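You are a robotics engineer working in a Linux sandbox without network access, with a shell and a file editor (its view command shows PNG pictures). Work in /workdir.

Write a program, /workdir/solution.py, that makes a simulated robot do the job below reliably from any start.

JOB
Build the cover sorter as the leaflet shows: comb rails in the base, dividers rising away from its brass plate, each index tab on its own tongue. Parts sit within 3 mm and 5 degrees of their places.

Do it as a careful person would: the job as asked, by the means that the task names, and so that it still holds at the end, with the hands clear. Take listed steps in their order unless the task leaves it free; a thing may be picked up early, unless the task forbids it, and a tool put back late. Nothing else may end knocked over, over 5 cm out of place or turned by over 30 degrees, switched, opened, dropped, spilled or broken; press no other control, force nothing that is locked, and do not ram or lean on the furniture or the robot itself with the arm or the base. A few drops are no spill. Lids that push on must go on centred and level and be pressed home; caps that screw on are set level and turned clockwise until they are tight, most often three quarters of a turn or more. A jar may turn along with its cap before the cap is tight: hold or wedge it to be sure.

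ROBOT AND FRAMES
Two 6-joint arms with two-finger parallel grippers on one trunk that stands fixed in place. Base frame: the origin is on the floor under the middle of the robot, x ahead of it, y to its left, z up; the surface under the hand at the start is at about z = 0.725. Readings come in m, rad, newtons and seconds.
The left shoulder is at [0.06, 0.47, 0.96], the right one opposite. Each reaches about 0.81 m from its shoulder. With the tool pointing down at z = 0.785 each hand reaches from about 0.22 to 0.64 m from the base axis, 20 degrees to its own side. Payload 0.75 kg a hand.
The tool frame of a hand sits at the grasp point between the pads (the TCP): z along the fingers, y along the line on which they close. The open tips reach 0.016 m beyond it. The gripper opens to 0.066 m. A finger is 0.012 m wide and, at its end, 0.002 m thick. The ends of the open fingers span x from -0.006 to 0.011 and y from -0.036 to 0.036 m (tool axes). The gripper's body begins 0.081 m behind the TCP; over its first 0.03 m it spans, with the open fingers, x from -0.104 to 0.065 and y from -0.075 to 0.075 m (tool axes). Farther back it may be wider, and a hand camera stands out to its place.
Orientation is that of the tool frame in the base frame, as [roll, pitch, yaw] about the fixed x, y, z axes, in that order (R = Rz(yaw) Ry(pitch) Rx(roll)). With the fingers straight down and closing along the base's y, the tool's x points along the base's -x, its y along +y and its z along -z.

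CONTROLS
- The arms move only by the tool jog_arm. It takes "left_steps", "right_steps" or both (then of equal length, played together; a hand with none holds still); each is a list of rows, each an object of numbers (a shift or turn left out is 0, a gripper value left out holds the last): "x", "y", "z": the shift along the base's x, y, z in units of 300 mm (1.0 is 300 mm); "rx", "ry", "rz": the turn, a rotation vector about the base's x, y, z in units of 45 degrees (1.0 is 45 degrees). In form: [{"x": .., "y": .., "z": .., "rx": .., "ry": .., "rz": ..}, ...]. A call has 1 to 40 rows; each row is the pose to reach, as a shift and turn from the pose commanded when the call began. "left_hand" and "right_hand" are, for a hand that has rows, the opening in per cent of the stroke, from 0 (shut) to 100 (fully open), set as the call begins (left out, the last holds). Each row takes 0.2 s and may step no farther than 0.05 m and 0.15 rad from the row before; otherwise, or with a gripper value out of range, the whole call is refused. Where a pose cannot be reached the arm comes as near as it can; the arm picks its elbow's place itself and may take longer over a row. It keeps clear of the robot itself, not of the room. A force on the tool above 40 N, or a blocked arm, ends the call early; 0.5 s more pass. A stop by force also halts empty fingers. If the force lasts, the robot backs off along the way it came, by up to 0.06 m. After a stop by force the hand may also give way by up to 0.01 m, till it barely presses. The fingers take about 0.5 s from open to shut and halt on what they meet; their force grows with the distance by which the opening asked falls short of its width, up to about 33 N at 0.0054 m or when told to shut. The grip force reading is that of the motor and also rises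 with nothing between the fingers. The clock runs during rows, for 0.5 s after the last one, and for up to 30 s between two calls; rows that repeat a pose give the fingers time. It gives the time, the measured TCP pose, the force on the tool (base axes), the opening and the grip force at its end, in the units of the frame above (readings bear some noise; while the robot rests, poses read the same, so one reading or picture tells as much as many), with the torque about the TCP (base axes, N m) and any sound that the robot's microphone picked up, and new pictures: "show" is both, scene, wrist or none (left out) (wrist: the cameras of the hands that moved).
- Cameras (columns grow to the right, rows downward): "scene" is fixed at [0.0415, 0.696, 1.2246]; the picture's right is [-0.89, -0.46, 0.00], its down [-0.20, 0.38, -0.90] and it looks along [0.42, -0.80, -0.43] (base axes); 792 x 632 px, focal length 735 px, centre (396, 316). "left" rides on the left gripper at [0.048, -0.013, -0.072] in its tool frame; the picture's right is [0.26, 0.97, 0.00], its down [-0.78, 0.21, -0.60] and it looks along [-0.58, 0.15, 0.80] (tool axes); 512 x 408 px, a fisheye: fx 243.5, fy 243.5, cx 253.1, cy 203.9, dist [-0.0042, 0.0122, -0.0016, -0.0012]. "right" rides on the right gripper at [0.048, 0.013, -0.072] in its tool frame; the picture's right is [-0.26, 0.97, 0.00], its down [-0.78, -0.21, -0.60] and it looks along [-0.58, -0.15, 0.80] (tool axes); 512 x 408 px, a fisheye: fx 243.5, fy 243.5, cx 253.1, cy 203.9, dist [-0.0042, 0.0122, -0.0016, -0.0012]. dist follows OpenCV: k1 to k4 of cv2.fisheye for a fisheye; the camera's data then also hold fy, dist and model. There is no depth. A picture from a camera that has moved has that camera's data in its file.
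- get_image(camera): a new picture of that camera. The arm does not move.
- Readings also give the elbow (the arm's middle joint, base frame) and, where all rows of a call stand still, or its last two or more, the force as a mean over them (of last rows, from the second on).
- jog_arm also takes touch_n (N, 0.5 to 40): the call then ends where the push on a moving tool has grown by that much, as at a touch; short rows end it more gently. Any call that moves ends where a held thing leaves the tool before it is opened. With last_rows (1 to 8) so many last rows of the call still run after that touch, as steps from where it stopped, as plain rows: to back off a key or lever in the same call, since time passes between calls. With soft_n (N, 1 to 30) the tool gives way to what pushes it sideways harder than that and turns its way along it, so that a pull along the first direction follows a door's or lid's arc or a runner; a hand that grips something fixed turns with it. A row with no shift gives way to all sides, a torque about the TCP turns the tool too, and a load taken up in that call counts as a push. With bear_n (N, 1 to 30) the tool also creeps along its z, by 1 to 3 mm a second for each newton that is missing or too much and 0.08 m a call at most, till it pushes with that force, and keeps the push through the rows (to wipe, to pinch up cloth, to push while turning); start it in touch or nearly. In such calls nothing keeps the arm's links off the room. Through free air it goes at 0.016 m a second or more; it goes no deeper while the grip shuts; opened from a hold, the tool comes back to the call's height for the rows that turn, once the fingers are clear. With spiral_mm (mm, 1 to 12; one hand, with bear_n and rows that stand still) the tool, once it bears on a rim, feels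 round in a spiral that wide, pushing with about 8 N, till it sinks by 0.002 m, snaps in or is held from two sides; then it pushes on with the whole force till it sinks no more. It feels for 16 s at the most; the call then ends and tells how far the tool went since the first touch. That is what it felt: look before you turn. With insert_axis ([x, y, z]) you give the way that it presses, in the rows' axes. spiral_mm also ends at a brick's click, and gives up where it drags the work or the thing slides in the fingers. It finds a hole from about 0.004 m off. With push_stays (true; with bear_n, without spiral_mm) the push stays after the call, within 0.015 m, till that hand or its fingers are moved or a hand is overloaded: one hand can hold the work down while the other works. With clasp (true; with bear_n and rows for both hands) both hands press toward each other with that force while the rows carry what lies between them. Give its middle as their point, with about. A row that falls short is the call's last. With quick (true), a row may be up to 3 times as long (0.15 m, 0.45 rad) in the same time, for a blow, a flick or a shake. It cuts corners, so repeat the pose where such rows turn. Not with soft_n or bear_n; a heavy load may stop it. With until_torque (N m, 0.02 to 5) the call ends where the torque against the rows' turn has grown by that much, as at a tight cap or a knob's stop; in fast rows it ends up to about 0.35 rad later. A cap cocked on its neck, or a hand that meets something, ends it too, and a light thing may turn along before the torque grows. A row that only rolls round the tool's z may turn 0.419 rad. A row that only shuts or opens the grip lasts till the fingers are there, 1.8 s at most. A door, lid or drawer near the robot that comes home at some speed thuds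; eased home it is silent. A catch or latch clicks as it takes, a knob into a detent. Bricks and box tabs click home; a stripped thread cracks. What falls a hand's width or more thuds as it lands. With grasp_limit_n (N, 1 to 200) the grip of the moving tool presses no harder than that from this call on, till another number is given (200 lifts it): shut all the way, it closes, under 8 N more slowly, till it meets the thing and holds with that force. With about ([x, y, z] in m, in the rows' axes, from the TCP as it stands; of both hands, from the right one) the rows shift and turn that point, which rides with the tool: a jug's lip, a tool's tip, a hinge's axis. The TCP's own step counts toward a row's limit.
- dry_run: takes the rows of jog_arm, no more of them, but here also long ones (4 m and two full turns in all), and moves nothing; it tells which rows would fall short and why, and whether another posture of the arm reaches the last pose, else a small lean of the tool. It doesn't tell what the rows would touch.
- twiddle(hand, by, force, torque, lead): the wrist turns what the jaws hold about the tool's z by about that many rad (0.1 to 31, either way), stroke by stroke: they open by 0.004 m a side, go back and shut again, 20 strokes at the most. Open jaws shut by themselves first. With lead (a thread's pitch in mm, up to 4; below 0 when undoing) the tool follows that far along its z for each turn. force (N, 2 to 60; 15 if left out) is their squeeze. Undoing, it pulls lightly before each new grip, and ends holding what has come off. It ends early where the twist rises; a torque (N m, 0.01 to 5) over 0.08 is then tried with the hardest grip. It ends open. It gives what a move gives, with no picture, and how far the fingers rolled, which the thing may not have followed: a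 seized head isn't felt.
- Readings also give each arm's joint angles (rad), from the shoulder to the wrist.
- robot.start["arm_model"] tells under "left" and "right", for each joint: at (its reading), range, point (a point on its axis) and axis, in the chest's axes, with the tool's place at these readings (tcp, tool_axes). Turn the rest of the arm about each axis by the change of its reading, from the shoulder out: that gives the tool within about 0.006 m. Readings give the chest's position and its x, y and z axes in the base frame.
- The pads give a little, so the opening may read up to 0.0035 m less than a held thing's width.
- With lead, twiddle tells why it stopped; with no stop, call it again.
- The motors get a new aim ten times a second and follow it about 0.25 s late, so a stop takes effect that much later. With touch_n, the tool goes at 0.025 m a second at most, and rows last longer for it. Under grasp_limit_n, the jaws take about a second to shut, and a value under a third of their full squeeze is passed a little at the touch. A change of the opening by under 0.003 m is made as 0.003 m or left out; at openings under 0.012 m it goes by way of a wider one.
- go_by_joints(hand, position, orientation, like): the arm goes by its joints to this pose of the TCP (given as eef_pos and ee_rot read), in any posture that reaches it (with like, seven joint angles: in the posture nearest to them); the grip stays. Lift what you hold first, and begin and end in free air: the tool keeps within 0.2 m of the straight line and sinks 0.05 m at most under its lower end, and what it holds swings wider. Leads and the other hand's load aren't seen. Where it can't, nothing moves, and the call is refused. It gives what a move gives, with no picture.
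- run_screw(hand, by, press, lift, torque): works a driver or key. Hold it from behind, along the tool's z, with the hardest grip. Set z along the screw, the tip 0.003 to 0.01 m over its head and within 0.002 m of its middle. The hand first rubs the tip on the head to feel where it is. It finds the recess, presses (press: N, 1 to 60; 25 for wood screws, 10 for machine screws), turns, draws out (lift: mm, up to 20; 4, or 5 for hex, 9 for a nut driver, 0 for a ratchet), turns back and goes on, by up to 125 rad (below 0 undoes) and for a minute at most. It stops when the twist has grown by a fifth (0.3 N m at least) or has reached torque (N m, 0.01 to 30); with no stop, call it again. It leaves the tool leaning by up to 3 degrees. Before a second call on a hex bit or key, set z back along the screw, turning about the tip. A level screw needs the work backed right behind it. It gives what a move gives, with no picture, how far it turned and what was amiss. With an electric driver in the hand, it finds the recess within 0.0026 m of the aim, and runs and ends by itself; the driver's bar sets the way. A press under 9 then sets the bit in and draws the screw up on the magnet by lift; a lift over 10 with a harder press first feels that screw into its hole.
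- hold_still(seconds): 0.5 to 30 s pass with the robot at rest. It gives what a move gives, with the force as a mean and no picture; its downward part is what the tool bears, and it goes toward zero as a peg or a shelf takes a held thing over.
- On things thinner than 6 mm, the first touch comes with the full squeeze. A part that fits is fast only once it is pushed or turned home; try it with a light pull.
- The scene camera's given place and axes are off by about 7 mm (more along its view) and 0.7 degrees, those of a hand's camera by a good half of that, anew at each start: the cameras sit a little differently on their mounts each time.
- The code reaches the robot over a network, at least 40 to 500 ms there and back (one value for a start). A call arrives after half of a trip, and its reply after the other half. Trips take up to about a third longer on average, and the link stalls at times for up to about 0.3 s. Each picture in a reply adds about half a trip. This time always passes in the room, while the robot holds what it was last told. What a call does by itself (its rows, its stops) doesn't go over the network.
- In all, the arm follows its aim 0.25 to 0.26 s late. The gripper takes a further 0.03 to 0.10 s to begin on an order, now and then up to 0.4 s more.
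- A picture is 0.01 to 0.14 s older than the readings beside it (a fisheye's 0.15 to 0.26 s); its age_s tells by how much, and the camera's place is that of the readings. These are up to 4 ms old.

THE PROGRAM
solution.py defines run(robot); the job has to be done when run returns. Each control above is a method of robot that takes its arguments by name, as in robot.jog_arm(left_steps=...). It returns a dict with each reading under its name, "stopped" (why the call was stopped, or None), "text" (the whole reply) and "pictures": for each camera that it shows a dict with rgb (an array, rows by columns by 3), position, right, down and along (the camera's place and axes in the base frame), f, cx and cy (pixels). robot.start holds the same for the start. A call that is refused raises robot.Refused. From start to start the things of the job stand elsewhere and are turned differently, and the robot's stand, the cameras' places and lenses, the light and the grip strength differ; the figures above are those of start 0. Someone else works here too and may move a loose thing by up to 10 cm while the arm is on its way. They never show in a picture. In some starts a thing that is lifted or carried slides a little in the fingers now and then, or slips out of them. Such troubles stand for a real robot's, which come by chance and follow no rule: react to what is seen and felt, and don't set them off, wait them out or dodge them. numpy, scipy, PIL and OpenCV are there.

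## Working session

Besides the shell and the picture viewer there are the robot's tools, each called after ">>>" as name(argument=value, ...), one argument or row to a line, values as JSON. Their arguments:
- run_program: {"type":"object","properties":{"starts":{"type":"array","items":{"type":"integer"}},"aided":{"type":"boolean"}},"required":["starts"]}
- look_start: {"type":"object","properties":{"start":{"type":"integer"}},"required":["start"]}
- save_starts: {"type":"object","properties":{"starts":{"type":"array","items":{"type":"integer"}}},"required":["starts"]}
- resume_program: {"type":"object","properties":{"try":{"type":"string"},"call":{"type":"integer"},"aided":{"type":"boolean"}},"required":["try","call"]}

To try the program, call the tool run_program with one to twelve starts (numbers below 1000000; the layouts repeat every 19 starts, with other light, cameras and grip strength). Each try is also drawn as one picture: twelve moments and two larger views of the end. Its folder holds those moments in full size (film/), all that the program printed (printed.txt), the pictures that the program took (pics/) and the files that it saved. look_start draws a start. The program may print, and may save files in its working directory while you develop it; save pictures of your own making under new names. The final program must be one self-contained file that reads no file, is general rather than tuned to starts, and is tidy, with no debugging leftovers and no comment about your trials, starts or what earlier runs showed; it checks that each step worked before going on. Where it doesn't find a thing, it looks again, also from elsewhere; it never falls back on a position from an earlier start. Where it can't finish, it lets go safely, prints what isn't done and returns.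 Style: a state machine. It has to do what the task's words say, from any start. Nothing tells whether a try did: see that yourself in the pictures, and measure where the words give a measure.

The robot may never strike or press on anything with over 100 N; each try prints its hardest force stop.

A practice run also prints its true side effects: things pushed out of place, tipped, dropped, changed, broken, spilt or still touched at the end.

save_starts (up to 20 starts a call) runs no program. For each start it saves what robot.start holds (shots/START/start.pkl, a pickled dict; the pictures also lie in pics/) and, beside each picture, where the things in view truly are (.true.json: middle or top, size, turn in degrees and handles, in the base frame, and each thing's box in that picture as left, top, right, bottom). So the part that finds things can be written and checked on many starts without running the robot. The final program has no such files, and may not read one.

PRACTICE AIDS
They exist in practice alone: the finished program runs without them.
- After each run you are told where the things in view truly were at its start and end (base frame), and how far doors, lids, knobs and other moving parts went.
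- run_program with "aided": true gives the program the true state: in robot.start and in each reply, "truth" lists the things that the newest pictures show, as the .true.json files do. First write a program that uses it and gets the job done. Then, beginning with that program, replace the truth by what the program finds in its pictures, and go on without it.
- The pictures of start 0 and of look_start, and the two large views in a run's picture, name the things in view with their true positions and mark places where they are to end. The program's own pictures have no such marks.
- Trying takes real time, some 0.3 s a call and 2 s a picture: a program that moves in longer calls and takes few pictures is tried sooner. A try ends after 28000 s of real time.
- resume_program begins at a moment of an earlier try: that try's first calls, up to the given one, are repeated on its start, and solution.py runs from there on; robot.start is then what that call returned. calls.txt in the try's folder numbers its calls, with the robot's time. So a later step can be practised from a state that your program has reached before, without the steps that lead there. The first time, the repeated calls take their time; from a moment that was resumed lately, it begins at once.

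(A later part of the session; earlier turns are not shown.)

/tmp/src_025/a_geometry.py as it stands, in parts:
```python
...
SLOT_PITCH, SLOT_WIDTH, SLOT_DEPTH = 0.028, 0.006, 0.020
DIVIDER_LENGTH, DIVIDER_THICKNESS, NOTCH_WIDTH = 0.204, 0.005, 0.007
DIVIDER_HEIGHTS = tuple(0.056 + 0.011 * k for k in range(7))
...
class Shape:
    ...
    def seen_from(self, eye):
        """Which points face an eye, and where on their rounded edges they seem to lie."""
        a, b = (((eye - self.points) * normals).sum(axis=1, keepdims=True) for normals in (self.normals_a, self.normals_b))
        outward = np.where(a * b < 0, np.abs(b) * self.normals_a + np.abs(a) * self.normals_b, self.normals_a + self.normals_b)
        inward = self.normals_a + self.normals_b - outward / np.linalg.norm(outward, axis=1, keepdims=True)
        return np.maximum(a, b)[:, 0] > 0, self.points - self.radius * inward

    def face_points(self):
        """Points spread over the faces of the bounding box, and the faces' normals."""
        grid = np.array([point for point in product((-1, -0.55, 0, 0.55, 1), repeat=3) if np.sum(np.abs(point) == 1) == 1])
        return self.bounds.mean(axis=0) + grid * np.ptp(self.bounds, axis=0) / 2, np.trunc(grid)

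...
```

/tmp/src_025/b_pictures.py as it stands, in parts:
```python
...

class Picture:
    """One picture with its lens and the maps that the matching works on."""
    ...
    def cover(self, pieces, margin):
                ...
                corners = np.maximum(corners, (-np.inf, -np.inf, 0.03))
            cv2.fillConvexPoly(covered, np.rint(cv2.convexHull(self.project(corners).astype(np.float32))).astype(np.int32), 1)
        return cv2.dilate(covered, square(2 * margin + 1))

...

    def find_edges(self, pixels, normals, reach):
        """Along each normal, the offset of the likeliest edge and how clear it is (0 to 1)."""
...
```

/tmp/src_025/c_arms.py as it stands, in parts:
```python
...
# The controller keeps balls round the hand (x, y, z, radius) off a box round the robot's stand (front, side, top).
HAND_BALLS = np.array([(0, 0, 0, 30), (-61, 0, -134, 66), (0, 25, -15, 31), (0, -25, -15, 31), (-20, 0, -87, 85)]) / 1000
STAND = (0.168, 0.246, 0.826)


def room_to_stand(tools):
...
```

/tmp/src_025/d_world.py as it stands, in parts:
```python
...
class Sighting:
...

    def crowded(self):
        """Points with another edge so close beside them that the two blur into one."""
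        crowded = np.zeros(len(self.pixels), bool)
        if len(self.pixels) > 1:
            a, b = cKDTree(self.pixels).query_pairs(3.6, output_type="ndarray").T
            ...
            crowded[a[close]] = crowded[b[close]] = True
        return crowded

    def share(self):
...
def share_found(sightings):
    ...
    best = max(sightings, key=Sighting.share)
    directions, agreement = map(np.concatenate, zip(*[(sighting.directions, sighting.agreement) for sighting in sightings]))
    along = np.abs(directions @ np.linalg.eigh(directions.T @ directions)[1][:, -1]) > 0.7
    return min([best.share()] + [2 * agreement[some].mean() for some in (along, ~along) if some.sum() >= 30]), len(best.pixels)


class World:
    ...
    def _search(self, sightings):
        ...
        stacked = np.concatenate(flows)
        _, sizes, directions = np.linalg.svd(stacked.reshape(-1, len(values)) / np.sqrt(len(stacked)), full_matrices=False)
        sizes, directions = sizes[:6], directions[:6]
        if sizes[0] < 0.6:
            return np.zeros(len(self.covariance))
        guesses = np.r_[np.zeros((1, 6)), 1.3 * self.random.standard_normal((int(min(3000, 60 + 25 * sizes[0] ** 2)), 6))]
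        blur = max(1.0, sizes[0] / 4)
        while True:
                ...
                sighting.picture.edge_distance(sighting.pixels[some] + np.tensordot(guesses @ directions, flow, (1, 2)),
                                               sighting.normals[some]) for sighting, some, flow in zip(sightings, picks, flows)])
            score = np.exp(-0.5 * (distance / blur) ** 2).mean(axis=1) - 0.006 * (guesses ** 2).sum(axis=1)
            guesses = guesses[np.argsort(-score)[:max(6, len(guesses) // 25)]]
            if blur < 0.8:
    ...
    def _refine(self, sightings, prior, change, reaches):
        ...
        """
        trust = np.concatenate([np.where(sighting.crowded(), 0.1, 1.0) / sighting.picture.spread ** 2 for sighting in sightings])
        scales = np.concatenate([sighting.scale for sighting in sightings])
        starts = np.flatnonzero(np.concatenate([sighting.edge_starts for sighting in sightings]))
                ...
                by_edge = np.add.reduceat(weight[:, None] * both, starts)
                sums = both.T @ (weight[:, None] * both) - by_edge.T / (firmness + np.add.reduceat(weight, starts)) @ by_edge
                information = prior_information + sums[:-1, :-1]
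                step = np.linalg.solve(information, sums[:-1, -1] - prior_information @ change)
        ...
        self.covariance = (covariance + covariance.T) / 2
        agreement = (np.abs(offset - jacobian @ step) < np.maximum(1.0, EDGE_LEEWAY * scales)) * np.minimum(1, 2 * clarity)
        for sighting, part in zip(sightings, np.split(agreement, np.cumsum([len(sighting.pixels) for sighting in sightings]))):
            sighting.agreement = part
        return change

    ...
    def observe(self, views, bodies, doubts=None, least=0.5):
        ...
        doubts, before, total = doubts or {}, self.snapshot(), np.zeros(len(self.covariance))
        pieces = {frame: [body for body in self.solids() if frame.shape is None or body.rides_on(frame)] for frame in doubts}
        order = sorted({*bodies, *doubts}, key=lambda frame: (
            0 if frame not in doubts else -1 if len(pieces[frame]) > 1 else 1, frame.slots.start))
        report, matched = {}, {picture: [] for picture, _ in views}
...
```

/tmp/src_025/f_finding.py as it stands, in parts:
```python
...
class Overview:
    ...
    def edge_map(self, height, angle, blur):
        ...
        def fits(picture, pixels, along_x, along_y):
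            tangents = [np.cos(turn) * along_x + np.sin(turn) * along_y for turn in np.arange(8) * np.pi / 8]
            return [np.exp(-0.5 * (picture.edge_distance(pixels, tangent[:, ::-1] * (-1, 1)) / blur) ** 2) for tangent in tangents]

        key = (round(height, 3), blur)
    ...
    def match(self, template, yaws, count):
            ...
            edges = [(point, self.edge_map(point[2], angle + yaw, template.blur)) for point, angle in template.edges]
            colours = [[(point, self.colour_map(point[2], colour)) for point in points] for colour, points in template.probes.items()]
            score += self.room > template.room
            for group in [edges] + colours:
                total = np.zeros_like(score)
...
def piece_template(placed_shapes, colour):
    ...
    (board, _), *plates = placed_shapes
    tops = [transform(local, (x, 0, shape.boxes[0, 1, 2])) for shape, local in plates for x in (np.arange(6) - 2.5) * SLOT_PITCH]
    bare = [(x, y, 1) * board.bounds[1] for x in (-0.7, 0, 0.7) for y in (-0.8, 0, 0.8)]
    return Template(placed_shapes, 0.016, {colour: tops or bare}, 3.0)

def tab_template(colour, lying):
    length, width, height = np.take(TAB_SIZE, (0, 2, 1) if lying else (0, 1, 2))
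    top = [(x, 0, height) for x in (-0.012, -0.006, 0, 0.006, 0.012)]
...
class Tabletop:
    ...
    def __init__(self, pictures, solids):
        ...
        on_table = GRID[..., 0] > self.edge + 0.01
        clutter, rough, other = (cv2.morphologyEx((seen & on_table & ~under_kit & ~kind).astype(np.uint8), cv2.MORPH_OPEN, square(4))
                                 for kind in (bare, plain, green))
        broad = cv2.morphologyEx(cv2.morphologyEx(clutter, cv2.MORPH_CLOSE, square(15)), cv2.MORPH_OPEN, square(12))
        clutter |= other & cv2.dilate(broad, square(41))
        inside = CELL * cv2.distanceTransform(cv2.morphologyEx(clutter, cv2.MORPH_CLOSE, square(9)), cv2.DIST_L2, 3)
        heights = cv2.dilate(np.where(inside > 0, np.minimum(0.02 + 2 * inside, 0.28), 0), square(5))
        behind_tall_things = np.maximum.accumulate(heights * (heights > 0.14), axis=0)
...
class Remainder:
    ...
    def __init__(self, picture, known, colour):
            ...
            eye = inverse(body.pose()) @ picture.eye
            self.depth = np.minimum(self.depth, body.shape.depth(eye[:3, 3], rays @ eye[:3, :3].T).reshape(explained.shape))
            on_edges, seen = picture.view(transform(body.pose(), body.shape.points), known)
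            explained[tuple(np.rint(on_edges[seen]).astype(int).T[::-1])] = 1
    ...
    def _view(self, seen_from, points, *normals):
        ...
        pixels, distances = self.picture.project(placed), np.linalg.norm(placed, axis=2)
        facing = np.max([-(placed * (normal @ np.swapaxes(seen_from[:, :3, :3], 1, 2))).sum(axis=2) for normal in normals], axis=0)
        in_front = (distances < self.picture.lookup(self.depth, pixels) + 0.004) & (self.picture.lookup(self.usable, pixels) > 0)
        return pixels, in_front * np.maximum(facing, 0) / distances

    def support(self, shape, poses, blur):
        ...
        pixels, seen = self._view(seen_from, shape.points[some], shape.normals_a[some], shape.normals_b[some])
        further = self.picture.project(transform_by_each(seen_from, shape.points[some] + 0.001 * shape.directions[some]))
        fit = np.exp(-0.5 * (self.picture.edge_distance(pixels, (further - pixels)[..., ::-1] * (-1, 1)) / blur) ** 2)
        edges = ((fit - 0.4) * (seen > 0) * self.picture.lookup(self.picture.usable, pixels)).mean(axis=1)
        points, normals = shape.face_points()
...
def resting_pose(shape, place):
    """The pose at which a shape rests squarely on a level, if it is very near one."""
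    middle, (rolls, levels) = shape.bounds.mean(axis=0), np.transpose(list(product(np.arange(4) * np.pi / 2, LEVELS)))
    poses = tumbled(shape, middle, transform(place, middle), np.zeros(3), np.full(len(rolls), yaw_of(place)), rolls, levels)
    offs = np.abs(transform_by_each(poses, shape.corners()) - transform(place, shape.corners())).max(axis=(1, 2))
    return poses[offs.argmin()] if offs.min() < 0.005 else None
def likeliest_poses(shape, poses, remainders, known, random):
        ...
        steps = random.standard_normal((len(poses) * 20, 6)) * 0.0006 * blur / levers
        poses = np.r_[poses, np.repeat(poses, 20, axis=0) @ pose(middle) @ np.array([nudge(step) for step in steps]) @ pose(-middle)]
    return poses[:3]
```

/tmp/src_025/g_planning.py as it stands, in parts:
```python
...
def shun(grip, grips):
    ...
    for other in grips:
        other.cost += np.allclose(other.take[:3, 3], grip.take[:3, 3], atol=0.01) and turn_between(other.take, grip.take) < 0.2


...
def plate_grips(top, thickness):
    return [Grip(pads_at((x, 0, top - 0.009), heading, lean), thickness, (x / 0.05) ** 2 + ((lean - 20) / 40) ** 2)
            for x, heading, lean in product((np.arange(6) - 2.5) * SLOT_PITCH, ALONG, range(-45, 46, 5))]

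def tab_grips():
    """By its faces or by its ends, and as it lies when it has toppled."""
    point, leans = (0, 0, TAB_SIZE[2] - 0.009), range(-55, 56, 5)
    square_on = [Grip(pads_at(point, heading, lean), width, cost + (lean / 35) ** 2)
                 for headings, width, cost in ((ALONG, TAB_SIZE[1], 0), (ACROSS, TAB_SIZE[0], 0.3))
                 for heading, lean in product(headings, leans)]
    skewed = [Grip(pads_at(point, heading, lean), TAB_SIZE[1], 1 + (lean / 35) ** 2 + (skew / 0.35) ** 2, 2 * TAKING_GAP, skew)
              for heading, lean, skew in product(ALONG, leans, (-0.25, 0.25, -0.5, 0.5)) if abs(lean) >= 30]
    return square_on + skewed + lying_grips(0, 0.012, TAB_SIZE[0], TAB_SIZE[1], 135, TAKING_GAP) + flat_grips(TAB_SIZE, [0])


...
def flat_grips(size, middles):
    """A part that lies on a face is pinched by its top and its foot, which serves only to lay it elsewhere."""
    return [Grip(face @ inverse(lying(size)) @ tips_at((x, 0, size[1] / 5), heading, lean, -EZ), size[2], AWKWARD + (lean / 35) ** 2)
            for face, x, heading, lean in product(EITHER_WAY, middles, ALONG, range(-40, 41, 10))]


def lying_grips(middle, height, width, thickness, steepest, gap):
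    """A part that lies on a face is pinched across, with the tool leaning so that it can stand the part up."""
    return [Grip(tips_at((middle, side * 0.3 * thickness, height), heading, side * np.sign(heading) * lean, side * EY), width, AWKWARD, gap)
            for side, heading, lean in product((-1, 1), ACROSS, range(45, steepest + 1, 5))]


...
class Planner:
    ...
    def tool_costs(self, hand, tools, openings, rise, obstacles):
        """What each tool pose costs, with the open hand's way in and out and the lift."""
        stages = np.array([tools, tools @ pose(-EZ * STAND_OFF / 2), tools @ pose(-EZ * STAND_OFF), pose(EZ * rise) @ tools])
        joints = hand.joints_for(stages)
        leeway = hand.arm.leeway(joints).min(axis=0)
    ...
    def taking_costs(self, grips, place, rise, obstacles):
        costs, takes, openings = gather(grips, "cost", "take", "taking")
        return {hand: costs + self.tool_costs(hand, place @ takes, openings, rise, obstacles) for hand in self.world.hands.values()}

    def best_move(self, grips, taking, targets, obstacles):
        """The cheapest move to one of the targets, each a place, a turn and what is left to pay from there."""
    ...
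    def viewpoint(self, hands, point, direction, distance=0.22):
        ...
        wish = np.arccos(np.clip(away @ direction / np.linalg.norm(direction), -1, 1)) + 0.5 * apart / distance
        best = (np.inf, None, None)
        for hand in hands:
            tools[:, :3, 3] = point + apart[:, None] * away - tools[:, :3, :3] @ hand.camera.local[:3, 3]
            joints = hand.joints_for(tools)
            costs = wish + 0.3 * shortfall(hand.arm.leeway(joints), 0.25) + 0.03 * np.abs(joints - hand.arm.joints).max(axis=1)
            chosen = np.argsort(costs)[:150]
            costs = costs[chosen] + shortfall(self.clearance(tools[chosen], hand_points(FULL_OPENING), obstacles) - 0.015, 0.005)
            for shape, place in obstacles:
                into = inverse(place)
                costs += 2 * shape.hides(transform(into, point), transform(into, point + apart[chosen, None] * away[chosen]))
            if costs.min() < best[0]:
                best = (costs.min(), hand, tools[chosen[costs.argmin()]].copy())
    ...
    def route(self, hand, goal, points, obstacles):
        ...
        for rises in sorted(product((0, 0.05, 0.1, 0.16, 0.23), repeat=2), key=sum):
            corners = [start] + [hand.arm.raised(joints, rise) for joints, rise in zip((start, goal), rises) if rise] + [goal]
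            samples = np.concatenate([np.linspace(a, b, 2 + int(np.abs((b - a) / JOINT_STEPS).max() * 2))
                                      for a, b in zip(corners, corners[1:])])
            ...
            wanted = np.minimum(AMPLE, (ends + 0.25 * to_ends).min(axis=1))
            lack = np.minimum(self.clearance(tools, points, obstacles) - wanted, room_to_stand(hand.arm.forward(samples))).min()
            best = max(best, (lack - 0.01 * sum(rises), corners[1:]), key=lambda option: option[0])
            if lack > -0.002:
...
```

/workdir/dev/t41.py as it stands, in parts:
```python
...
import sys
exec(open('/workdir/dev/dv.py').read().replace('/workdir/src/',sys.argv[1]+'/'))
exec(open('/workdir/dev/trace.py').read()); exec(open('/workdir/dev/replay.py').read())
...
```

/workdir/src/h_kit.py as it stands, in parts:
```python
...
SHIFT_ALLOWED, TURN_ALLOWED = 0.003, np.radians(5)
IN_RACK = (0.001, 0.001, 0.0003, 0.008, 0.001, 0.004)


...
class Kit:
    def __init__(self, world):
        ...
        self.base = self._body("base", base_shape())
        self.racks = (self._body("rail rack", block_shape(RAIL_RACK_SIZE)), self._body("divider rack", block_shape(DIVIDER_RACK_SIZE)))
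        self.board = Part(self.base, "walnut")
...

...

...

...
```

```bash
cd /workdir; cat > /tmp/tidy1.py <<'E'
import sys; sys.path.insert(0,'/workdir/dev')
from ed import sub
A='a_geometry.py'
sub(A,'''        a, b = (((eye - self.points) * normals).sum(axis=1, keepdims=True) for normals in (self.normals_a, self.normals_b))
        outward = np.where(a * b < 0, np.abs(b) * self.normals_a + np.abs(a) * self.normals_b, self.normals_a + self.normals_b)
        inward = self.normals_a + self.normals_b - outward / np.linalg.norm(outward, axis=1, keepdims=True)
''','''        first, second = self.normals_a, self.normals_b
        a, b = (((eye - self.points) * normals).sum(axis=1, keepdims=True) for normals in (first, second))
        outward = np.where(a * b < 0, np.abs(b) * first + np.abs(a) * second, first + second)
        inward = first + second - outward / np.linalg.norm(outward, axis=1, keepdims=True)
''')
sub(A,'''        grid = np.array([point for point in product((-1, -0.55, 0, 0.55, 1), repeat=3) if np.sum(np.abs(point) == 1) == 1])
''','''        grid = np.array(list(product((-1, -0.55, 0, 0.55, 1), repeat=3)))
        grid = grid[(np.abs(grid) == 1).sum(axis=1) == 1]
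''')
B='b_pictures.py'
sub(B,'''            cv2.fillConvexPoly(covered, np.rint(cv2.convexHull(self.project(corners).astype(np.float32))).astype(np.int32), 1)
''','''            hull = cv2.convexHull(self.project(corners).astype(np.float32))
            cv2.fillConvexPoly(covered, np.rint(hull).astype(np.int32), 1)
''')
C='c_arms.py'
sub(C,'''HAND_BALLS = np.array([(0, 0, 0, 30), (-61, 0, -134, 66), (0, 25, -15, 31), (0, -25, -15, 31), (-20, 0, -87, 85)]) / 1000
''','''HAND_BALLS = np.array([
    (0, 0, 0, 30), (-61, 0, -134, 66), (0, 25, -15, 31), (0, -25, -15, 31), (-20, 0, -87, 85),
]) / 1000
''')
D='d_world.py'
sub(D,'''    directions, agreement = map(np.concatenate, zip(*[(sighting.directions, sighting.agreement) for sighting in sightings]))
''','''    directions = np.concatenate([sighting.directions for sighting in sightings])
    agreement = np.concatenate([sighting.agreement for sighting in sightings])
''')
sub(D,'''    return min([best.share()] + [2 * agreement[some].mean() for some in (along, ~along) if some.sum() >= 30]), len(best.pixels)
''','''    by_direction = [2 * agreement[some].mean() for some in (along, ~along) if some.sum() >= 30]
    return min([best.share()] + by_direction), len(best.pixels)
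''')
sub(D,'''        _, sizes, directions = np.linalg.svd(stacked.reshape(-1, len(values)) / np.sqrt(len(stacked)), full_matrices=False)
''','''        stacked = stacked.reshape(-1, len(values)) / np.sqrt(len(stacked))
        _, sizes, directions = np.linalg.svd(stacked, full_matrices=False)
''')
sub(D,'''        guesses = np.r_[np.zeros((1, 6)), 1.3 * self.random.standard_normal((int(min(3000, 60 + 25 * sizes[0] ** 2)), 6))]
''','''        count = int(min(3000, 60 + 25 * sizes[0] ** 2))
        guesses = np.r_[np.zeros((1, 6)), 1.3 * self.random.standard_normal((count, 6))]
''')
sub(D,'''                                               sighting.normals[some]) for sighting, some, flow in zip(sightings, picks, flows)])
''','''                                               sighting.normals[some])
                for sighting, some, flow in zip(sightings, picks, flows)])
''')
sub(D,'''        trust = np.concatenate([np.where(sighting.crowded(), 0.1, 1.0) / sighting.picture.spread ** 2 for sighting in sightings])
''','''        trust = np.concatenate([sighting.trust() for sighting in sightings])
''')
sub(D,'''    def crowded(self):
        """Points with another edge so close beside them that the two blur into one."""
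        crowded = np.zeros(len(self.pixels), bool)
''','''    def trust(self):
        """Each point's weight; it is low where another edge runs so close beside it that the two blur into one."""
        crowded = np.zeros(len(self.pixels), bool)
''')
sub(D,'''        return crowded
''','''        return np.where(crowded, 0.1, 1.0) / self.picture.spread ** 2
''')
sub(D,'''                sums = both.T @ (weight[:, None] * both) - by_edge.T / (firmness + np.add.reduceat(weight, starts)) @ by_edge
''','''                explained_by_light = by_edge.T / (firmness + np.add.reduceat(weight, starts)) @ by_edge
                sums = both.T @ (weight[:, None] * both) - explained_by_light
''')
sub(D,'''        agreement = (np.abs(offset - jacobian @ step) < np.maximum(1.0, EDGE_LEEWAY * scales)) * np.minimum(1, 2 * clarity)
        for sighting, part in zip(sightings, np.split(agreement, np.cumsum([len(sighting.pixels) for sighting in sightings]))):
            sighting.agreement = part
''','''        close = np.abs(offset - jacobian @ step) < np.maximum(1.0, EDGE_LEEWAY * scales)
        ends = np.cumsum([len(sighting.pixels) for sighting in sightings])
        for sighting, agreement in zip(sightings, np.split(close * np.minimum(1, 2 * clarity), ends)):
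            sighting.agreement = agreement
''')
sub(D,'''        pieces = {frame: [body for body in self.solids() if frame.shape is None or body.rides_on(frame)] for frame in doubts}
''','''        pieces = {frame: [body for body in self.solids() if frame.shape is None or body.rides_on(frame)]
                  for frame in doubts}
''')
F='f_finding.py'
sub(F,'''            return [np.exp(-0.5 * (picture.edge_distance(pixels, tangent[:, ::-1] * (-1, 1)) / blur) ** 2) for tangent in tangents]
''','''            return [picture.edge_fit(pixels, tangent, blur) for tangent in tangents]
''')
sub(B,'''    def find_edges(self''','''    def edge_fit(self, pixels, tangents, blur):
        """How well (0 to 1) each pixel lies on an edge that runs this way."""
        return np.exp(-0.5 * (self.edge_distance(pixels, tangents[..., ::-1] * (-1, 1)) / blur) ** 2)

    def find_edges(self''')
sub(F,'''            colours = [[(point, self.colour_map(point[2], colour)) for point in points] for colour, points in template.probes.items()]
''','''            colours = [[(point, self.colour_map(point[2], colour)) for point in points]
                       for colour, points in template.probes.items()]
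''')
sub(F,'''    tops = [transform(local, (x, 0, shape.boxes[0, 1, 2])) for shape, local in plates for x in (np.arange(6) - 2.5) * SLOT_PITCH]
''','''    tops = [transform(local, (x, 0, shape.boxes[0, 1, 2])) for shape, local in plates for x in TEETH_X]
''')
sub(A,'''DIVIDER_LENGTH, DIV''','''TEETH_X = (np.arange(6) - 2.5) * SLOT_PITCH
DIVIDER_LENGTH, DIV''')
sub(F,'''        clutter, rough, other = (cv2.morphologyEx((seen & on_table & ~under_kit & ~kind).astype(np.uint8), cv2.MORPH_OPEN, square(4))
                                 for kind in (bare, plain, green))
        broad = cv2.morphologyEx(cv2.morphologyEx(clutter, cv2.MORPH_CLOSE, square(15)), cv2.MORPH_OPEN, square(12))
        clutter |= other & cv2.dilate(broad, square(41))
        inside = CELL * cv2.distanceTransform(cv2.morphologyEx(clutter, cv2.MORPH_CLOSE, square(9)), cv2.DIST_L2, 3)
''','''        clutter, rough, other = (opened(seen & on_table & ~under_kit & ~kind, 4) for kind in (bare, plain, green))
        broad = opened(closed(clutter, 15), 12)
        clutter |= other & cv2.dilate(broad, square(41))
        inside = CELL * cv2.distanceTransform(closed(clutter, 9), cv2.DIST_L2, 3)
''')
sub(B,'''class Picture:''','''def opened(mask, size):
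    return cv2.morphologyEx(mask.astype(np.uint8), cv2.MORPH_OPEN, square(size))


def closed(mask, size):
    return cv2.morphologyEx(mask.astype(np.uint8), cv2.MORPH_CLOSE, square(size))


class Picture:''')
sub(F,'''            self.depth = np.minimum(self.depth, body.shape.depth(eye[:3, 3], rays @ eye[:3, :3].T).reshape(explained.shape))
''','''            depth = body.shape.depth(eye[:3, 3], rays @ eye[:3, :3].T)
            self.depth = np.minimum(self.depth, depth.reshape(explained.shape))
''')
sub(F,'''        facing = np.max([-(placed * (normal @ np.swapaxes(seen_from[:, :3, :3], 1, 2))).sum(axis=2) for normal in normals], axis=0)
        in_front = (distances < self.picture.lookup(self.depth, pixels) + 0.004) & (self.picture.lookup(self.usable, pixels) > 0)
        return pixels, in_front * np.maximum(facing, 0) / distances
''','''        turns = np.swapaxes(seen_from[:, :3, :3], 1, 2)
        facing = np.max([-(placed * (normal @ turns)).sum(axis=2) for normal in normals], axis=0)
        in_front = distances < self.picture.lookup(self.depth, pixels) + 0.004
        return pixels, in_front * self.picture.lookup(self.usable, pixels) * np.maximum(facing, 0) / distances
''')
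sub(F,'''        further = self.picture.project(transform_by_each(seen_from, shape.points[some] + 0.001 * shape.directions[some]))
        fit = np.exp(-0.5 * (self.picture.edge_distance(pixels, (further - pixels)[..., ::-1] * (-1, 1)) / blur) ** 2)
''','''        further = transform_by_each(seen_from, shape.points[some] + 0.001 * shape.directions[some])
        fit = self.picture.edge_fit(pixels, self.picture.project(further) - pixels, blur)
''')
sub(F,'''    middle, (rolls, levels) = shape.bounds.mean(axis=0), np.transpose(list(product(np.arange(4) * np.pi / 2, LEVELS)))
    poses = tumbled(shape, middle, transform(place, middle), np.zeros(3), np.full(len(rolls), yaw_of(place)), rolls, levels)
''','''    rolls, levels = np.transpose(list(product(np.arange(4) * np.pi / 2, LEVELS)))
    middle, yaws = shape.bounds.mean(axis=0), np.full(len(rolls), yaw_of(place))
    poses = tumbled(shape, middle, transform(place, middle), np.zeros(3), yaws, rolls, levels)
''')
sub(F,'''        poses = np.r_[poses, np.repeat(poses, 20, axis=0) @ pose(middle) @ np.array([nudge(step) for step in steps]) @ pose(-middle)]
''','''        nudges = np.array([nudge(step) for step in steps])
        poses = np.r_[poses, np.repeat(poses, 20, axis=0) @ pose(middle) @ nudges @ pose(-middle)]
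''')
G='g_planning.py'
sub(G,'''        other.cost += np.allclose(other.take[:3, 3], grip.take[:3, 3], atol=0.01) and turn_between(other.take, grip.take) < 0.2
''','''        if np.allclose(other.take[:3, 3], grip.take[:3, 3], atol=0.01) and turn_between(other.take, grip.take) < 0.2:
            other.cost += 1
''')
sub(G,'''product((np.arange(6) - 2.5) * SLOT_PITCH, ALONG''','''product(TEETH_X, ALONG''')
sub(G,'''    point, leans = (0, 0, TAB_SIZE[2] - 0.009), range(-55, 56, 5)
    square_on = [Grip(pads_at(point, heading, lean), width, cost + (lean / 35) ** 2)
                 for headings, width, cost in ((ALONG, TAB_SIZE[1], 0), (ACROSS, TAB_SIZE[0], 0.3))
                 for heading, lean in product(headings, leans)]
    skewed = [Grip(pads_at(point, heading, lean), TAB_SIZE[1], 1 + (lean / 35) ** 2 + (skew / 0.35) ** 2, 2 * TAKING_GAP, skew)
              for heading, lean, skew in product(ALONG, leans, (-0.25, 0.25, -0.5, 0.5)) if abs(lean) >= 30]
    return square_on + skewed + lying_grips(0, 0.012, TAB_SIZE[0], TAB_SIZE[1], 135, TAKING_GAP) + flat_grips(TAB_SIZE, [0])
''','''    length, thickness, top = TAB_SIZE
    point, leans = (0, 0, top - 0.009), range(-55, 56, 5)
    square_on = [Grip(pads_at(point, heading, lean), width, cost + (lean / 35) ** 2)
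                 for headings, width, cost in ((ALONG, thickness, 0), (ACROSS, length, 0.3))
                 for heading, lean in product(headings, leans)]
    skewed = [Grip(pads_at(point, heading, lean), thickness, 1 + (lean / 35) ** 2 + (skew / 0.35) ** 2,
                   2 * TAKING_GAP, skew)
              for heading, lean, skew in product(ALONG, leans, (-0.25, 0.25, -0.5, 0.5)) if abs(lean) >= 30]
    return square_on + skewed + lying_grips(0, 0.012, length, thickness, 135, TAKING_GAP) + flat_grips(TAB_SIZE, [0])
''')
sub(G,'''    return [Grip(face @ inverse(lying(size)) @ tips_at((x, 0, size[1] / 5), heading, lean, -EZ), size[2], AWKWARD + (lean / 35) ** 2)
''','''    return [Grip(face @ inverse(lying(size)) @ tips_at((x, 0, size[1] / 5), heading, lean, -EZ),
                 size[2], AWKWARD + (lean / 35) ** 2)
''')
sub(G,'''    return [Grip(tips_at((middle, side * 0.3 * thickness, height), heading, side * np.sign(heading) * lean, side * EY), width, AWKWARD, gap)
''','''    return [Grip(tips_at((middle, side * 0.3 * thickness, height), heading, side * np.sign(heading) * lean, side * EY),
                 width, AWKWARD, gap)
''')
sub(G,'''        stages = np.array([tools, tools @ pose(-EZ * STAND_OFF / 2), tools @ pose(-EZ * STAND_OFF), pose(EZ * rise) @ tools])
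''','''        way_in = [tools @ pose(-EZ * STAND_OFF * share) for share in (0, 0.5, 1)]
        stages = np.array(way_in + [pose(EZ * rise) @ tools])
''')
sub(G,'''        return {hand: costs + self.tool_costs(hand, place @ takes, openings, rise, obstacles) for hand in self.world.hands.values()}
''','''        return {hand: costs + self.tool_costs(hand, place @ takes, openings, rise, obstacles)
                for hand in self.world.hands.values()}
''')
sub(G,'''            tools[:, :3, 3] = point + apart[:, None] * away - tools[:, :3, :3] @ hand.camera.local[:3, 3]
            joints = hand.joints_for(tools)
            costs = wish + 0.3 * shortfall(hand.arm.leeway(joints), 0.25) + 0.03 * np.abs(joints - hand.arm.joints).max(axis=1)
            chosen = np.argsort(costs)[:150]
            costs = costs[chosen] + shortfall(self.clearance(tools[chosen], hand_points(FULL_OPENING), obstacles) - 0.015, 0.005)
            for shape, place in obstacles:
                into = inverse(place)
                costs += 2 * shape.hides(transform(into, point), transform(into, point + apart[chosen, None] * away[chosen]))
''','''            tools[:, :3, 3] = eyes - tools[:, :3, :3] @ hand.camera.local[:3, 3]
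            joints = hand.joints_for(tools)
            travel = np.abs(joints - hand.arm.joints).max(axis=1)
            costs = wish + 0.3 * shortfall(hand.arm.leeway(joints), 0.25) + 0.03 * travel
            chosen = np.argsort(costs)[:150]
            spare = self.clearance(tools[chosen], hand_points(FULL_OPENING), obstacles)
            costs = costs[chosen] + shortfall(spare - 0.015, 0.005)
            for shape, place in obstacles:
                into = inverse(place)
                costs += 2 * shape.hides(transform(into, point), transform(into, eyes[chosen]))
''')
sub(G,'''        best = (np.inf, None, None)
''','''        eyes, best = point + apart[:, None] * away, (np.inf, None, None)
''')
sub(G,'''            corners = [start] + [hand.arm.raised(joints, rise) for joints, rise in zip((start, goal), rises) if rise] + [goal]
''','''            raised = [hand.arm.raised(joints, rise) for joints, rise in zip((start, goal), rises) if rise]
            corners = [start, *raised, goal]
''')
sub(G,'''            lack = np.minimum(self.clearance(tools, points, obstacles) - wanted, room_to_stand(hand.arm.forward(samples))).min()
''','''            spare = self.clearance(tools, points, obstacles) - wanted
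            lack = min(spare.min(), room_to_stand(hand.arm.forward(samples)).min())
''')
H='h_kit.py'
sub(H,'''        self.racks = (self._body("rail rack", block_shape(RAIL_RACK_SIZE)), self._body("divider rack", block_shape(DIVIDER_RACK_SIZE)))
''','''        self.racks = (self._body("rail rack", block_shape(RAIL_RACK_SIZE)),
                      self._body("divider rack", block_shape(DIVIDER_RACK_SIZE)))
''')
sub(H,'''IN_RACK = (0.001, 0.001, 0.0003, 0.008, 0.001, 0.004)
''','''# How loosely the parts sit: the spreads of their shifts and turns, in their own axes.
IN_RACK = (0.001, 0.001, 0.0003, 0.008, 0.001, 0.004)
IN_GROOVE = (0.0004, 0.0004, 0.0002, 0.015, 0.001, 0.003)
IN_SLOTS = (0.0008, 0.0008, 0.0003, 0.015, 0.001, 0.004)
ON_TONGUE = (0.0004, 0.0004, 0.0003, 0.02, 0.01, 0.03)
''')
sub(H,'''length, (0.0004, 0.0004, 0.0002, 0.015, 0.001, 0.003))''','''length, IN_GROOVE)''')
sub(H,'''        return Part(self._body(f"divider {rank + 1}", divider_shape(rank)), "plywood", grips, home, 2 * GROOVE_X,
                    (0.0008, 0.0008, 0.0003, 0.015, 0.001, 0.004))
''','''        body = self._body(f"divider {rank + 1}", divider_shape(rank))
        return Part(body, "plywood", grips, home, 2 * GROOVE_X, IN_SLOTS)
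''')
sub(H,'''0.0, (0.0004, 0.0004, 0.0003, 0.02, 0.01, 0.03))''','''0.0, ON_TONGUE)''')
sub(H,'''        self.world.put(part.body, place.local @ turn if part in self.dividers[1:] else place.local, place.parent, spreads)
''','''        local = place.local @ turn if part in self.dividers[1:] else place.local
        self.world.put(part.body, local, place.parent, spreads)
''')
sub(H,'''        return any(np.linalg.norm(off[:3, 3]) < SHIFT_ALLOWED and turn_between(off, np.eye(4)) < TURN_ALLOWED for off in offs)
''','''        return any(np.linalg.norm(off[:3, 3]) < SHIFT_ALLOWED and turn_between(off, np.eye(4)) < TURN_ALLOWED
                   for off in offs)
''')
sub(H,'''        return [(self.base.shape, base)] + [(part.body.shape, base @ part.home.local) for part in self.rails + self.dividers]
''','''        plates = [(part.body.shape, base @ part.home.local) for part in self.rails + self.dividers]
        return [(self.base.shape, base)] + plates
''')
sub(H,'''    sites = np.array([upright(here[0, 3] + 0.015 * ahead, here[1, 3] + 0.012 * aside, TABLE_Z, yaw_of(here) + 0.1 * turn)
''','''    x, y, yaw = *here[:2, 3], yaw_of(here)
    sites = np.array([upright(x + 0.015 * ahead, y + 0.012 * aside, TABLE_Z, yaw + 0.1 * turn)
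''')
sub(H,'''    tab_homes = [divider.home.local @ tab.home.local for divider, tab in zip(kit.dividers[1:], kit.tabs) if tab in to_do]
''','''    tab_homes = [kit.on_base(tab) for tab in kit.tabs if tab in to_do]
''')
sub(H,'''    def sits(self, part):''','''    def on_base(self, part):
        """Where a part belongs, in the base's frame."""
        return self.dividers[self.tabs.index(part) + 1].home.local @ part.home.local if part.is_tab else part.home.local

    def sits(self, part):''')
sub(H,'''    slide = np.linalg.norm(sites[:, :2, 3] - here[:2, 3], axis=1) + 0.2 * np.linalg.norm(sites[:, :2, 0] - here[:2, 0], axis=1)
''','''    change = np.linalg.norm((sites - here)[:, :2], axis=1)
    slide = change[:, 3] + 0.2 * change[:, 0]
''')
sub(H,'''        grips += [Grip(part.body.local @ grip.tool, grip.width, grip.cost + 40 * grip.tool[2, 3]) for grip in part.grips if grip.cost < 2.2]
''','''        grips += [Grip(part.body.local @ grip.tool, grip.width, grip.cost + 40 * grip.tool[2, 3])
                  for grip in part.grips if grip.cost < 2.2]
''')
sub(H,'''    before, after = (min(costs.min() for costs in planner.taking_costs(tab.grips, tab.body.pose(), HOVER, obstacles).values())
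''','''    before, after = (np.min(list(planner.taking_costs(tab.grips, tab.body.pose(), HOVER, obstacles).values()))
''')
I='i_station.py'
sub(I,'''        self.scene = self.world.add("camera", None, Picture(robot.start["pictures"]["scene"]).given_pose, None, TRIPOD_SPREAD)
''','''        tripod = Picture(robot.start["pictures"]["scene"]).given_pose
        self.scene = self.world.add("camera", None, tripod, None, TRIPOD_SPREAD)
''')
sub(I,'''        return np.concatenate([hand_points(max(hand.arm.opening, opening))] + [np.c_[points, np.full(len(points), 0.002)] for points in held])
''','''        held = [np.c_[points, np.full(len(points), 0.002)] for points in held]
        return np.concatenate([hand_points(max(hand.arm.opening, opening))] + held)
''')
sub(I,'''        corners, room = self.planner.route(hand, hand.joints_for(tool), self.outline(hand, options.get("opening") or 0.0),
                                           self.planner.obstacles(self.held_by(hand)))
''','''        points, obstacles = self.outline(hand, options.get("opening") or 0.0), self.planner.obstacles(self.held_by(hand))
        corners, room = self.planner.route(hand, hand.joints_for(tool), points, obstacles)
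''')
sub(I,'''        shot.picture.blot([transform(inverse(self.scene.local), piece) for hand in self.hands for piece in hand.pieces()])
''','''        pieces = [piece for hand in self.hands for piece in hand.pieces()]
        shot.picture.blot([transform(inverse(self.scene.local), piece) for piece in pieces])
''')
sub(I,'''        """Learn from new pictures. What is needed or in doubt is also sought a little way off; the first has to be seen.

        A laden board that is in plain view has to fit, too.
''','''        """Learn from new pictures. What is needed or in doubt is also sought a little way off.

        What is needed has to be seen, and a laden board that is in plain view has to fit.
''')
sub(I,'''            if body in needed and share < (0.3 if body.parent is hand else 0.5) or body in boards and count >= 100 and share < 0.4:
''','''            missed = body in needed and share < (0.3 if body.parent is hand else 0.5)
            if missed or body in boards and count >= 100 and share < 0.4:
''')
J='j_scout.py'
sub(J,'''        hand, tool = station.planner.viewpoint([hand for hand in station.hands if not station.held_by(hand)], point, direction, distance)
''','''        free_hands = [hand for hand in station.hands if not station.held_by(hand)]
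        hand, tool = station.planner.viewpoint(free_hands, point, direction, distance)
''')
sub(J,'''                evidence += (np.median(yellow[on_plate]) - np.median(yellow[beside]) - expected / 2) * expected / 0.055 ** 2
''','''                contrast = np.median(yellow[on_plate]) - np.median(yellow[beside])
                evidence += (contrast - expected / 2) * expected / 0.055 ** 2
''')
sub(J,'''        return Overview([shot.placed() for shot in self.shots], [body for body in self.world.solids() if not body.rides_on(sought)])
''','''        known = [body for body in self.world.solids() if not body.rides_on(sought)]
        return Overview([shot.placed() for shot in self.shots], known)
''')
sub(J,'''        matches = [(score - lost * 0.3 * np.linalg.norm((place - tab.body.pose())[:2, 3]), place) for lying in {False, lost}
                   for score, place in overview.match(tab_template(tab.colour, lying), np.arange(0, np.pi, 0.15), 6)]
''','''        matches = [(score - lost * 0.3 * np.linalg.norm((place - tab.body.pose())[:2, 3]), place)
                   for toppled in {False, lost}
                   for score, place in overview.match(tab_template(tab.colour, toppled), np.arange(0, np.pi, 0.15), 6)]
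''')
sub(F,'''def tab_template(colour, lying):
    length, width, height = np.take(TAB_SIZE, (0, 2, 1) if lying else (0, 1, 2))''','''def tab_template(colour, toppled):
    length, width, height = np.take(TAB_SIZE, (0, 2, 1) if toppled else (0, 1, 2))''')
sub(J,'''        found = self._settle(tab.body, [partial(self._try_part_at, tab, place, on_table(0.003, 0.15)) for place in self._tab_matches(tab)])
''','''        trials = [partial(self._try_part_at, tab, place, on_table(0.003, 0.15)) for place in self._tab_matches(tab)]
        found = self._settle(tab.body, trials)
''')
sub(J,'''        """Guesses at how a part lies: a tab anyhow, where its colour is; a plate the more astray the farther it fell."""
''','''        """Guesses at how a part lies: a tab anyhow, where its colour is; a plate the more astray the more it fell."""
''')
sub(J,'''            return tumbled(shape, shape.bounds.mean(axis=0), points, 0.012 * random.standard_normal((count, 3)),
                           random.uniform(0, np.pi, count), random.choice((0, np.pi / 2), count), random.choice(LEVELS[:2], count))
        astray = max(1.0, (near[2, 3] - TABLE_Z - 0.03) / 0.04)
        return tumbled(shape, np.zeros(3), near[:3, 3], astray * random.standard_t(3, (count, 3)) * (0.005, 0.018, 0),
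                       yaw_of(near) + 0.05 * astray * random.standard_t(2, count),
                       np.clip(random.uniform(-2, 2, count) * astray, -np.pi / 2, np.pi / 2), random.choice(LEVELS[::2], count))
''','''            shifts = 0.012 * random.standard_normal((count, 3))
            yaws, rolls = random.uniform(0, np.pi, count), random.choice((0, np.pi / 2), count)
            levels = random.choice(LEVELS[:2], count)
            return tumbled(shape, shape.bounds.mean(axis=0), points, shifts, yaws, rolls, levels)
        astray = max(1.0, (near[2, 3] - TABLE_Z - 0.03) / 0.04)
        shifts = astray * random.standard_t(3, (count, 3)) * (0.005, 0.018, 0)
        yaws = yaw_of(near) + 0.05 * astray * random.standard_t(2, count)
        rolls = np.clip(random.uniform(-2, 2, count) * astray, -np.pi / 2, np.pi / 2)
        return tumbled(shape, np.zeros(3), near[:3, 3], shifts, yaws, rolls, random.choice(LEVELS[::2], count))
''')
sub(J,'''        trials = [partial(self._try_part_at, part, place, (0.002, 0.002, 0.002, *turns))
                  for place in likeliest_poses(body.shape, self._fallen(part, near), remainders, known, self.world.random)]
        trials += [partial(self._try_part_at, part, seat.pose() @ turn, (0.001 + 0.04 * part.span, 0.001, 0.001, *np.multiply(turns, 0.5)))
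''','''        loose, seated = (0.002, 0.002, 0.002, *turns), (0.001 + 0.04 * part.span, 0.001, 0.001, *np.divide(turns, 2))
        places = likeliest_poses(body.shape, self._fallen(part, near), remainders, known, self.world.random)
        trials = [partial(self._try_part_at, part, place, loose) for place in places]
        trials += [partial(self._try_part_at, part, seat.pose() @ turn, seated)
''')
sub(J,'''            self.world.put(part.body, max(part.body.pose(), flipped, key=partial(self._marks, part.body)), None, np.repeat((0.001, 0.03), 3))
''','''            place = max(part.body.pose(), flipped, key=partial(self._marks, part.body))
            self.world.put(part.body, place, None, np.repeat((0.001, 0.03), 3))
''')
K='k_seating.py'
sub(K,'''        return self.move.goal() @ self.foot @ pose((along * self.side, across, height), rotation(EY * tilt)) @ inverse(self.foot)
''','''        off = pose((along * self.side, across, height), rotation(EY * tilt))
        return self.move.goal() @ self.foot @ off @ inverse(self.foot)
''')
sub(K,'''            if np.abs(off[:2, 3]).max() < within and abs(off[2, 3]) < 0.002 and abs(yaw_of(off)) * self.part.span < 3 * within:
''','''            skew = abs(yaw_of(off)) * self.part.span
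            if np.abs(off[:2, 3]).max() < within and abs(off[2, 3]) < 0.002 and skew < 3 * within:
''')
sub(K,'''        """Level through each gate in turn. What sticks beyond the last one is eased up and lowered again, then drawn out."""
''','''        """Go level through each gate: a height at which the part can catch.

        What sticks beyond the last gate is eased up and lowered again; if that keeps failing, it is drawn out.
        """
''')
sub(K,'''            gate = max((gate for gate in gates if height > gate - 0.003), default=0.0 if attempts[0.0] < 3 else gates[-1])
''','''            ahead = [gate for gate in gates if height > gate - 0.003]
            gate = max(ahead, default=0.0 if attempts[0.0] < 3 else gates[-1])
''')
sub(K,'''                self.line_up(along, across, 0.003 + (np.clip(height, gate, gate + 0.008) if attempts[gate] > 1 else gate))
''','''                caught_at = np.clip(height, gate, gate + 0.008) if attempts[gate] > 1 else gate
                self.line_up(along, across, 0.003 + caught_at)
''')
L='l_builder.py'
sub(L,'''        self.station.descend_on(place.parent and place.parent.root(), self.move.hand, above @ inverse(self.part.body.local))
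''','''        board = place.parent and place.parent.root()
        self.station.descend_on(board, self.move.hand, above @ inverse(self.part.body.local))
''')
sub(L,'''        station, base, reports = self.station, self.kit.base, []
        for hand in station.hands:
            _, tool = self.planner.viewpoint([hand], transform(base.pose(), EZ * 0.16), np.array((-0.3, hand.arm.side, 1.5)), 0.18)
''','''        station, base, reports = self.station, self.kit.base, []
        bodies = [part.body for part in self.kit.in_order()]
        for hand in station.hands:
            top, direction = transform(base.pose(), EZ * 0.16), np.array((-0.3, hand.arm.side, 1.5))
            _, tool = self.planner.viewpoint([hand], top, direction, 0.18)
''')
sub(L,'''{part.body: IN_SEAT for part in self.kit.in_order()}).report)
        for body in (part.body for part in self.kit.in_order()):
''','''dict.fromkeys(bodies, IN_SEAT)).report)
        for body in bodies:
''')
sub(L,'''        return State.SURVEY if self.tries[self.part] < TRIES_PER_PART + TRIES_TO_PUT_AWAY * self.holding() else State.LET_GO
''','''        allowed = TRIES_PER_PART + TRIES_TO_PUT_AWAY * self.holding()
        return State.SURVEY if self.tries[self.part] < allowed else State.LET_GO
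''')
sub(L,'''        targets = [(move.place, move.turn, 0.6 * self.tries[part])] + [target for place in away for target in place.targets(EASY)]
''','''        targets = [(move.place, move.turn, 0.6 * self.tries[part])]
        targets += [target for place in away for target in place.targets(EASY)]
''')
E
python /tmp/tidy1.py && awk 'length>120{print FILENAME":"FNR":"length": "$0}' src/*.py; cat /tmp/o41_*.txt | tail -50
```

```text
src/i_station.py:88:121:         points, obstacles = self.outline(hand, options.get("opening") or 0.0), self.planner.obstacles(self.held_by(hand))
81 
114 rail [-0.1 -0.5 -0.2]/0.5
150 rail [-0.1 -0.5 -0.2]/0.5 rail [0.2 -0.3 -0.1]/0.4
195 rail [-0.0 -0.5 -0.0]/0.5 d7 [0.3 -0.3 0.1]/0.4 rail [-0.0 -0.1 -0.0]/0.1
235 d7 [-0.1 -0.3 0.4]/0.5 rail [-0.4 0.1 0.0]/0.4 d6 [0.1 0.3 0.1]/0.3
276 d7 [-0.1 -0.2 0.5]/0.6 d6 [-0.4 0.2 0.2]/0.5 rail [-0.3 0.2 0.0]/0.4
319 d7 [-0.2 -0.2 0.7]/0.7 d5 [-0.3 0.3 0.2]/0.5 d4 [-0.2 -0.3 0.1]/0.4
lift: the divider 3 has slipped out of the fingers
355 d4 [-0.5 -0.3 0.4]/0.7 d7 [-0.1 -0.2 0.6]/0.7 rail [-0.5 -0.3 0.1]/0.6
401 d7 [-0.1 -0.2 0.7]/0.8 d3 [-0.4 -0.6 0.1]/0.8 d4 [-0.5 -0.3 0.4]/0.7
448 d3 [-0.5 -0.6 0.2]/0.8 d7 [-0.1 -0.2 0.8]/0.8 rail [-0.4 -0.6 0.0]/0.7
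494 d3 [-0.5 -0.5 0.4]/0.8 d7 [-0.1 -0.2 0.8]/0.8 d4 [-0.5 -0.3 0.4]/0.7
530 d3 [-0.5 -0.5 0.4]/0.8 d7 [-0.2 -0.2 0.8]/0.8 d4 [-0.5 -0.3 0.4]/0.7
23 
58 
94 rail [-0.2 0.3 -0.0]/0.3
128 rail [0.6 0.2 -0.1]/0.6 rail [-0.1 0.4 0.2]/0.5
166 rail [-0.1 0.5 0.3]/0.6 d7 [-0.4 0.5 0.1]/0.6 rail [0.3 0.4 -0.2]/0.5
202 rail [1.1 0.3 -0.2]/1.2 rail [0.5 0.5 0.3]/0.8 d7 [-0.2 0.4 0.2]/0.5
244 rail [0.6 -0.1 -0.3]/0.7 rail [0.4 0.2 0.3]/0.5 d5 [0.5 -0.3 0.1]/0.5
278 d6 [0.5 -0.1 0.3]/0.6 rail [0.5 -0.2 -0.3]/0.6 d7 [0.2 0.4 0.2]/0.5
319 d7 [0.4 0.4 0.2]/0.6 d6 [0.5 -0.1 0.3]/0.6 d3 [0.1 -0.5 0.1]/0.5
360 d3 [-0.2 -0.4 0.3]/0.5 rail [-0.0 -0.4 0.2]/0.5 d7 [0.2 0.4 0.2]/0.5
398 d7 [0.2 0.4 0.2]/0.5 d3 [-0.0 -0.3 0.3]/0.4 d6 [0.3 -0.1 0.3]/0.4
423 green [-0.2 1.3 0.3]/1.1 d2 [0.5 -0.1 0.2]/0.5 d7 [0.3 0.3 0.2]/0.5
452 green [-0.3 1.1 0.2]/1.1 d2 [0.5 0.2 0.2]/0.5 d7 [0.2 0.4 0.2]/0.5
```

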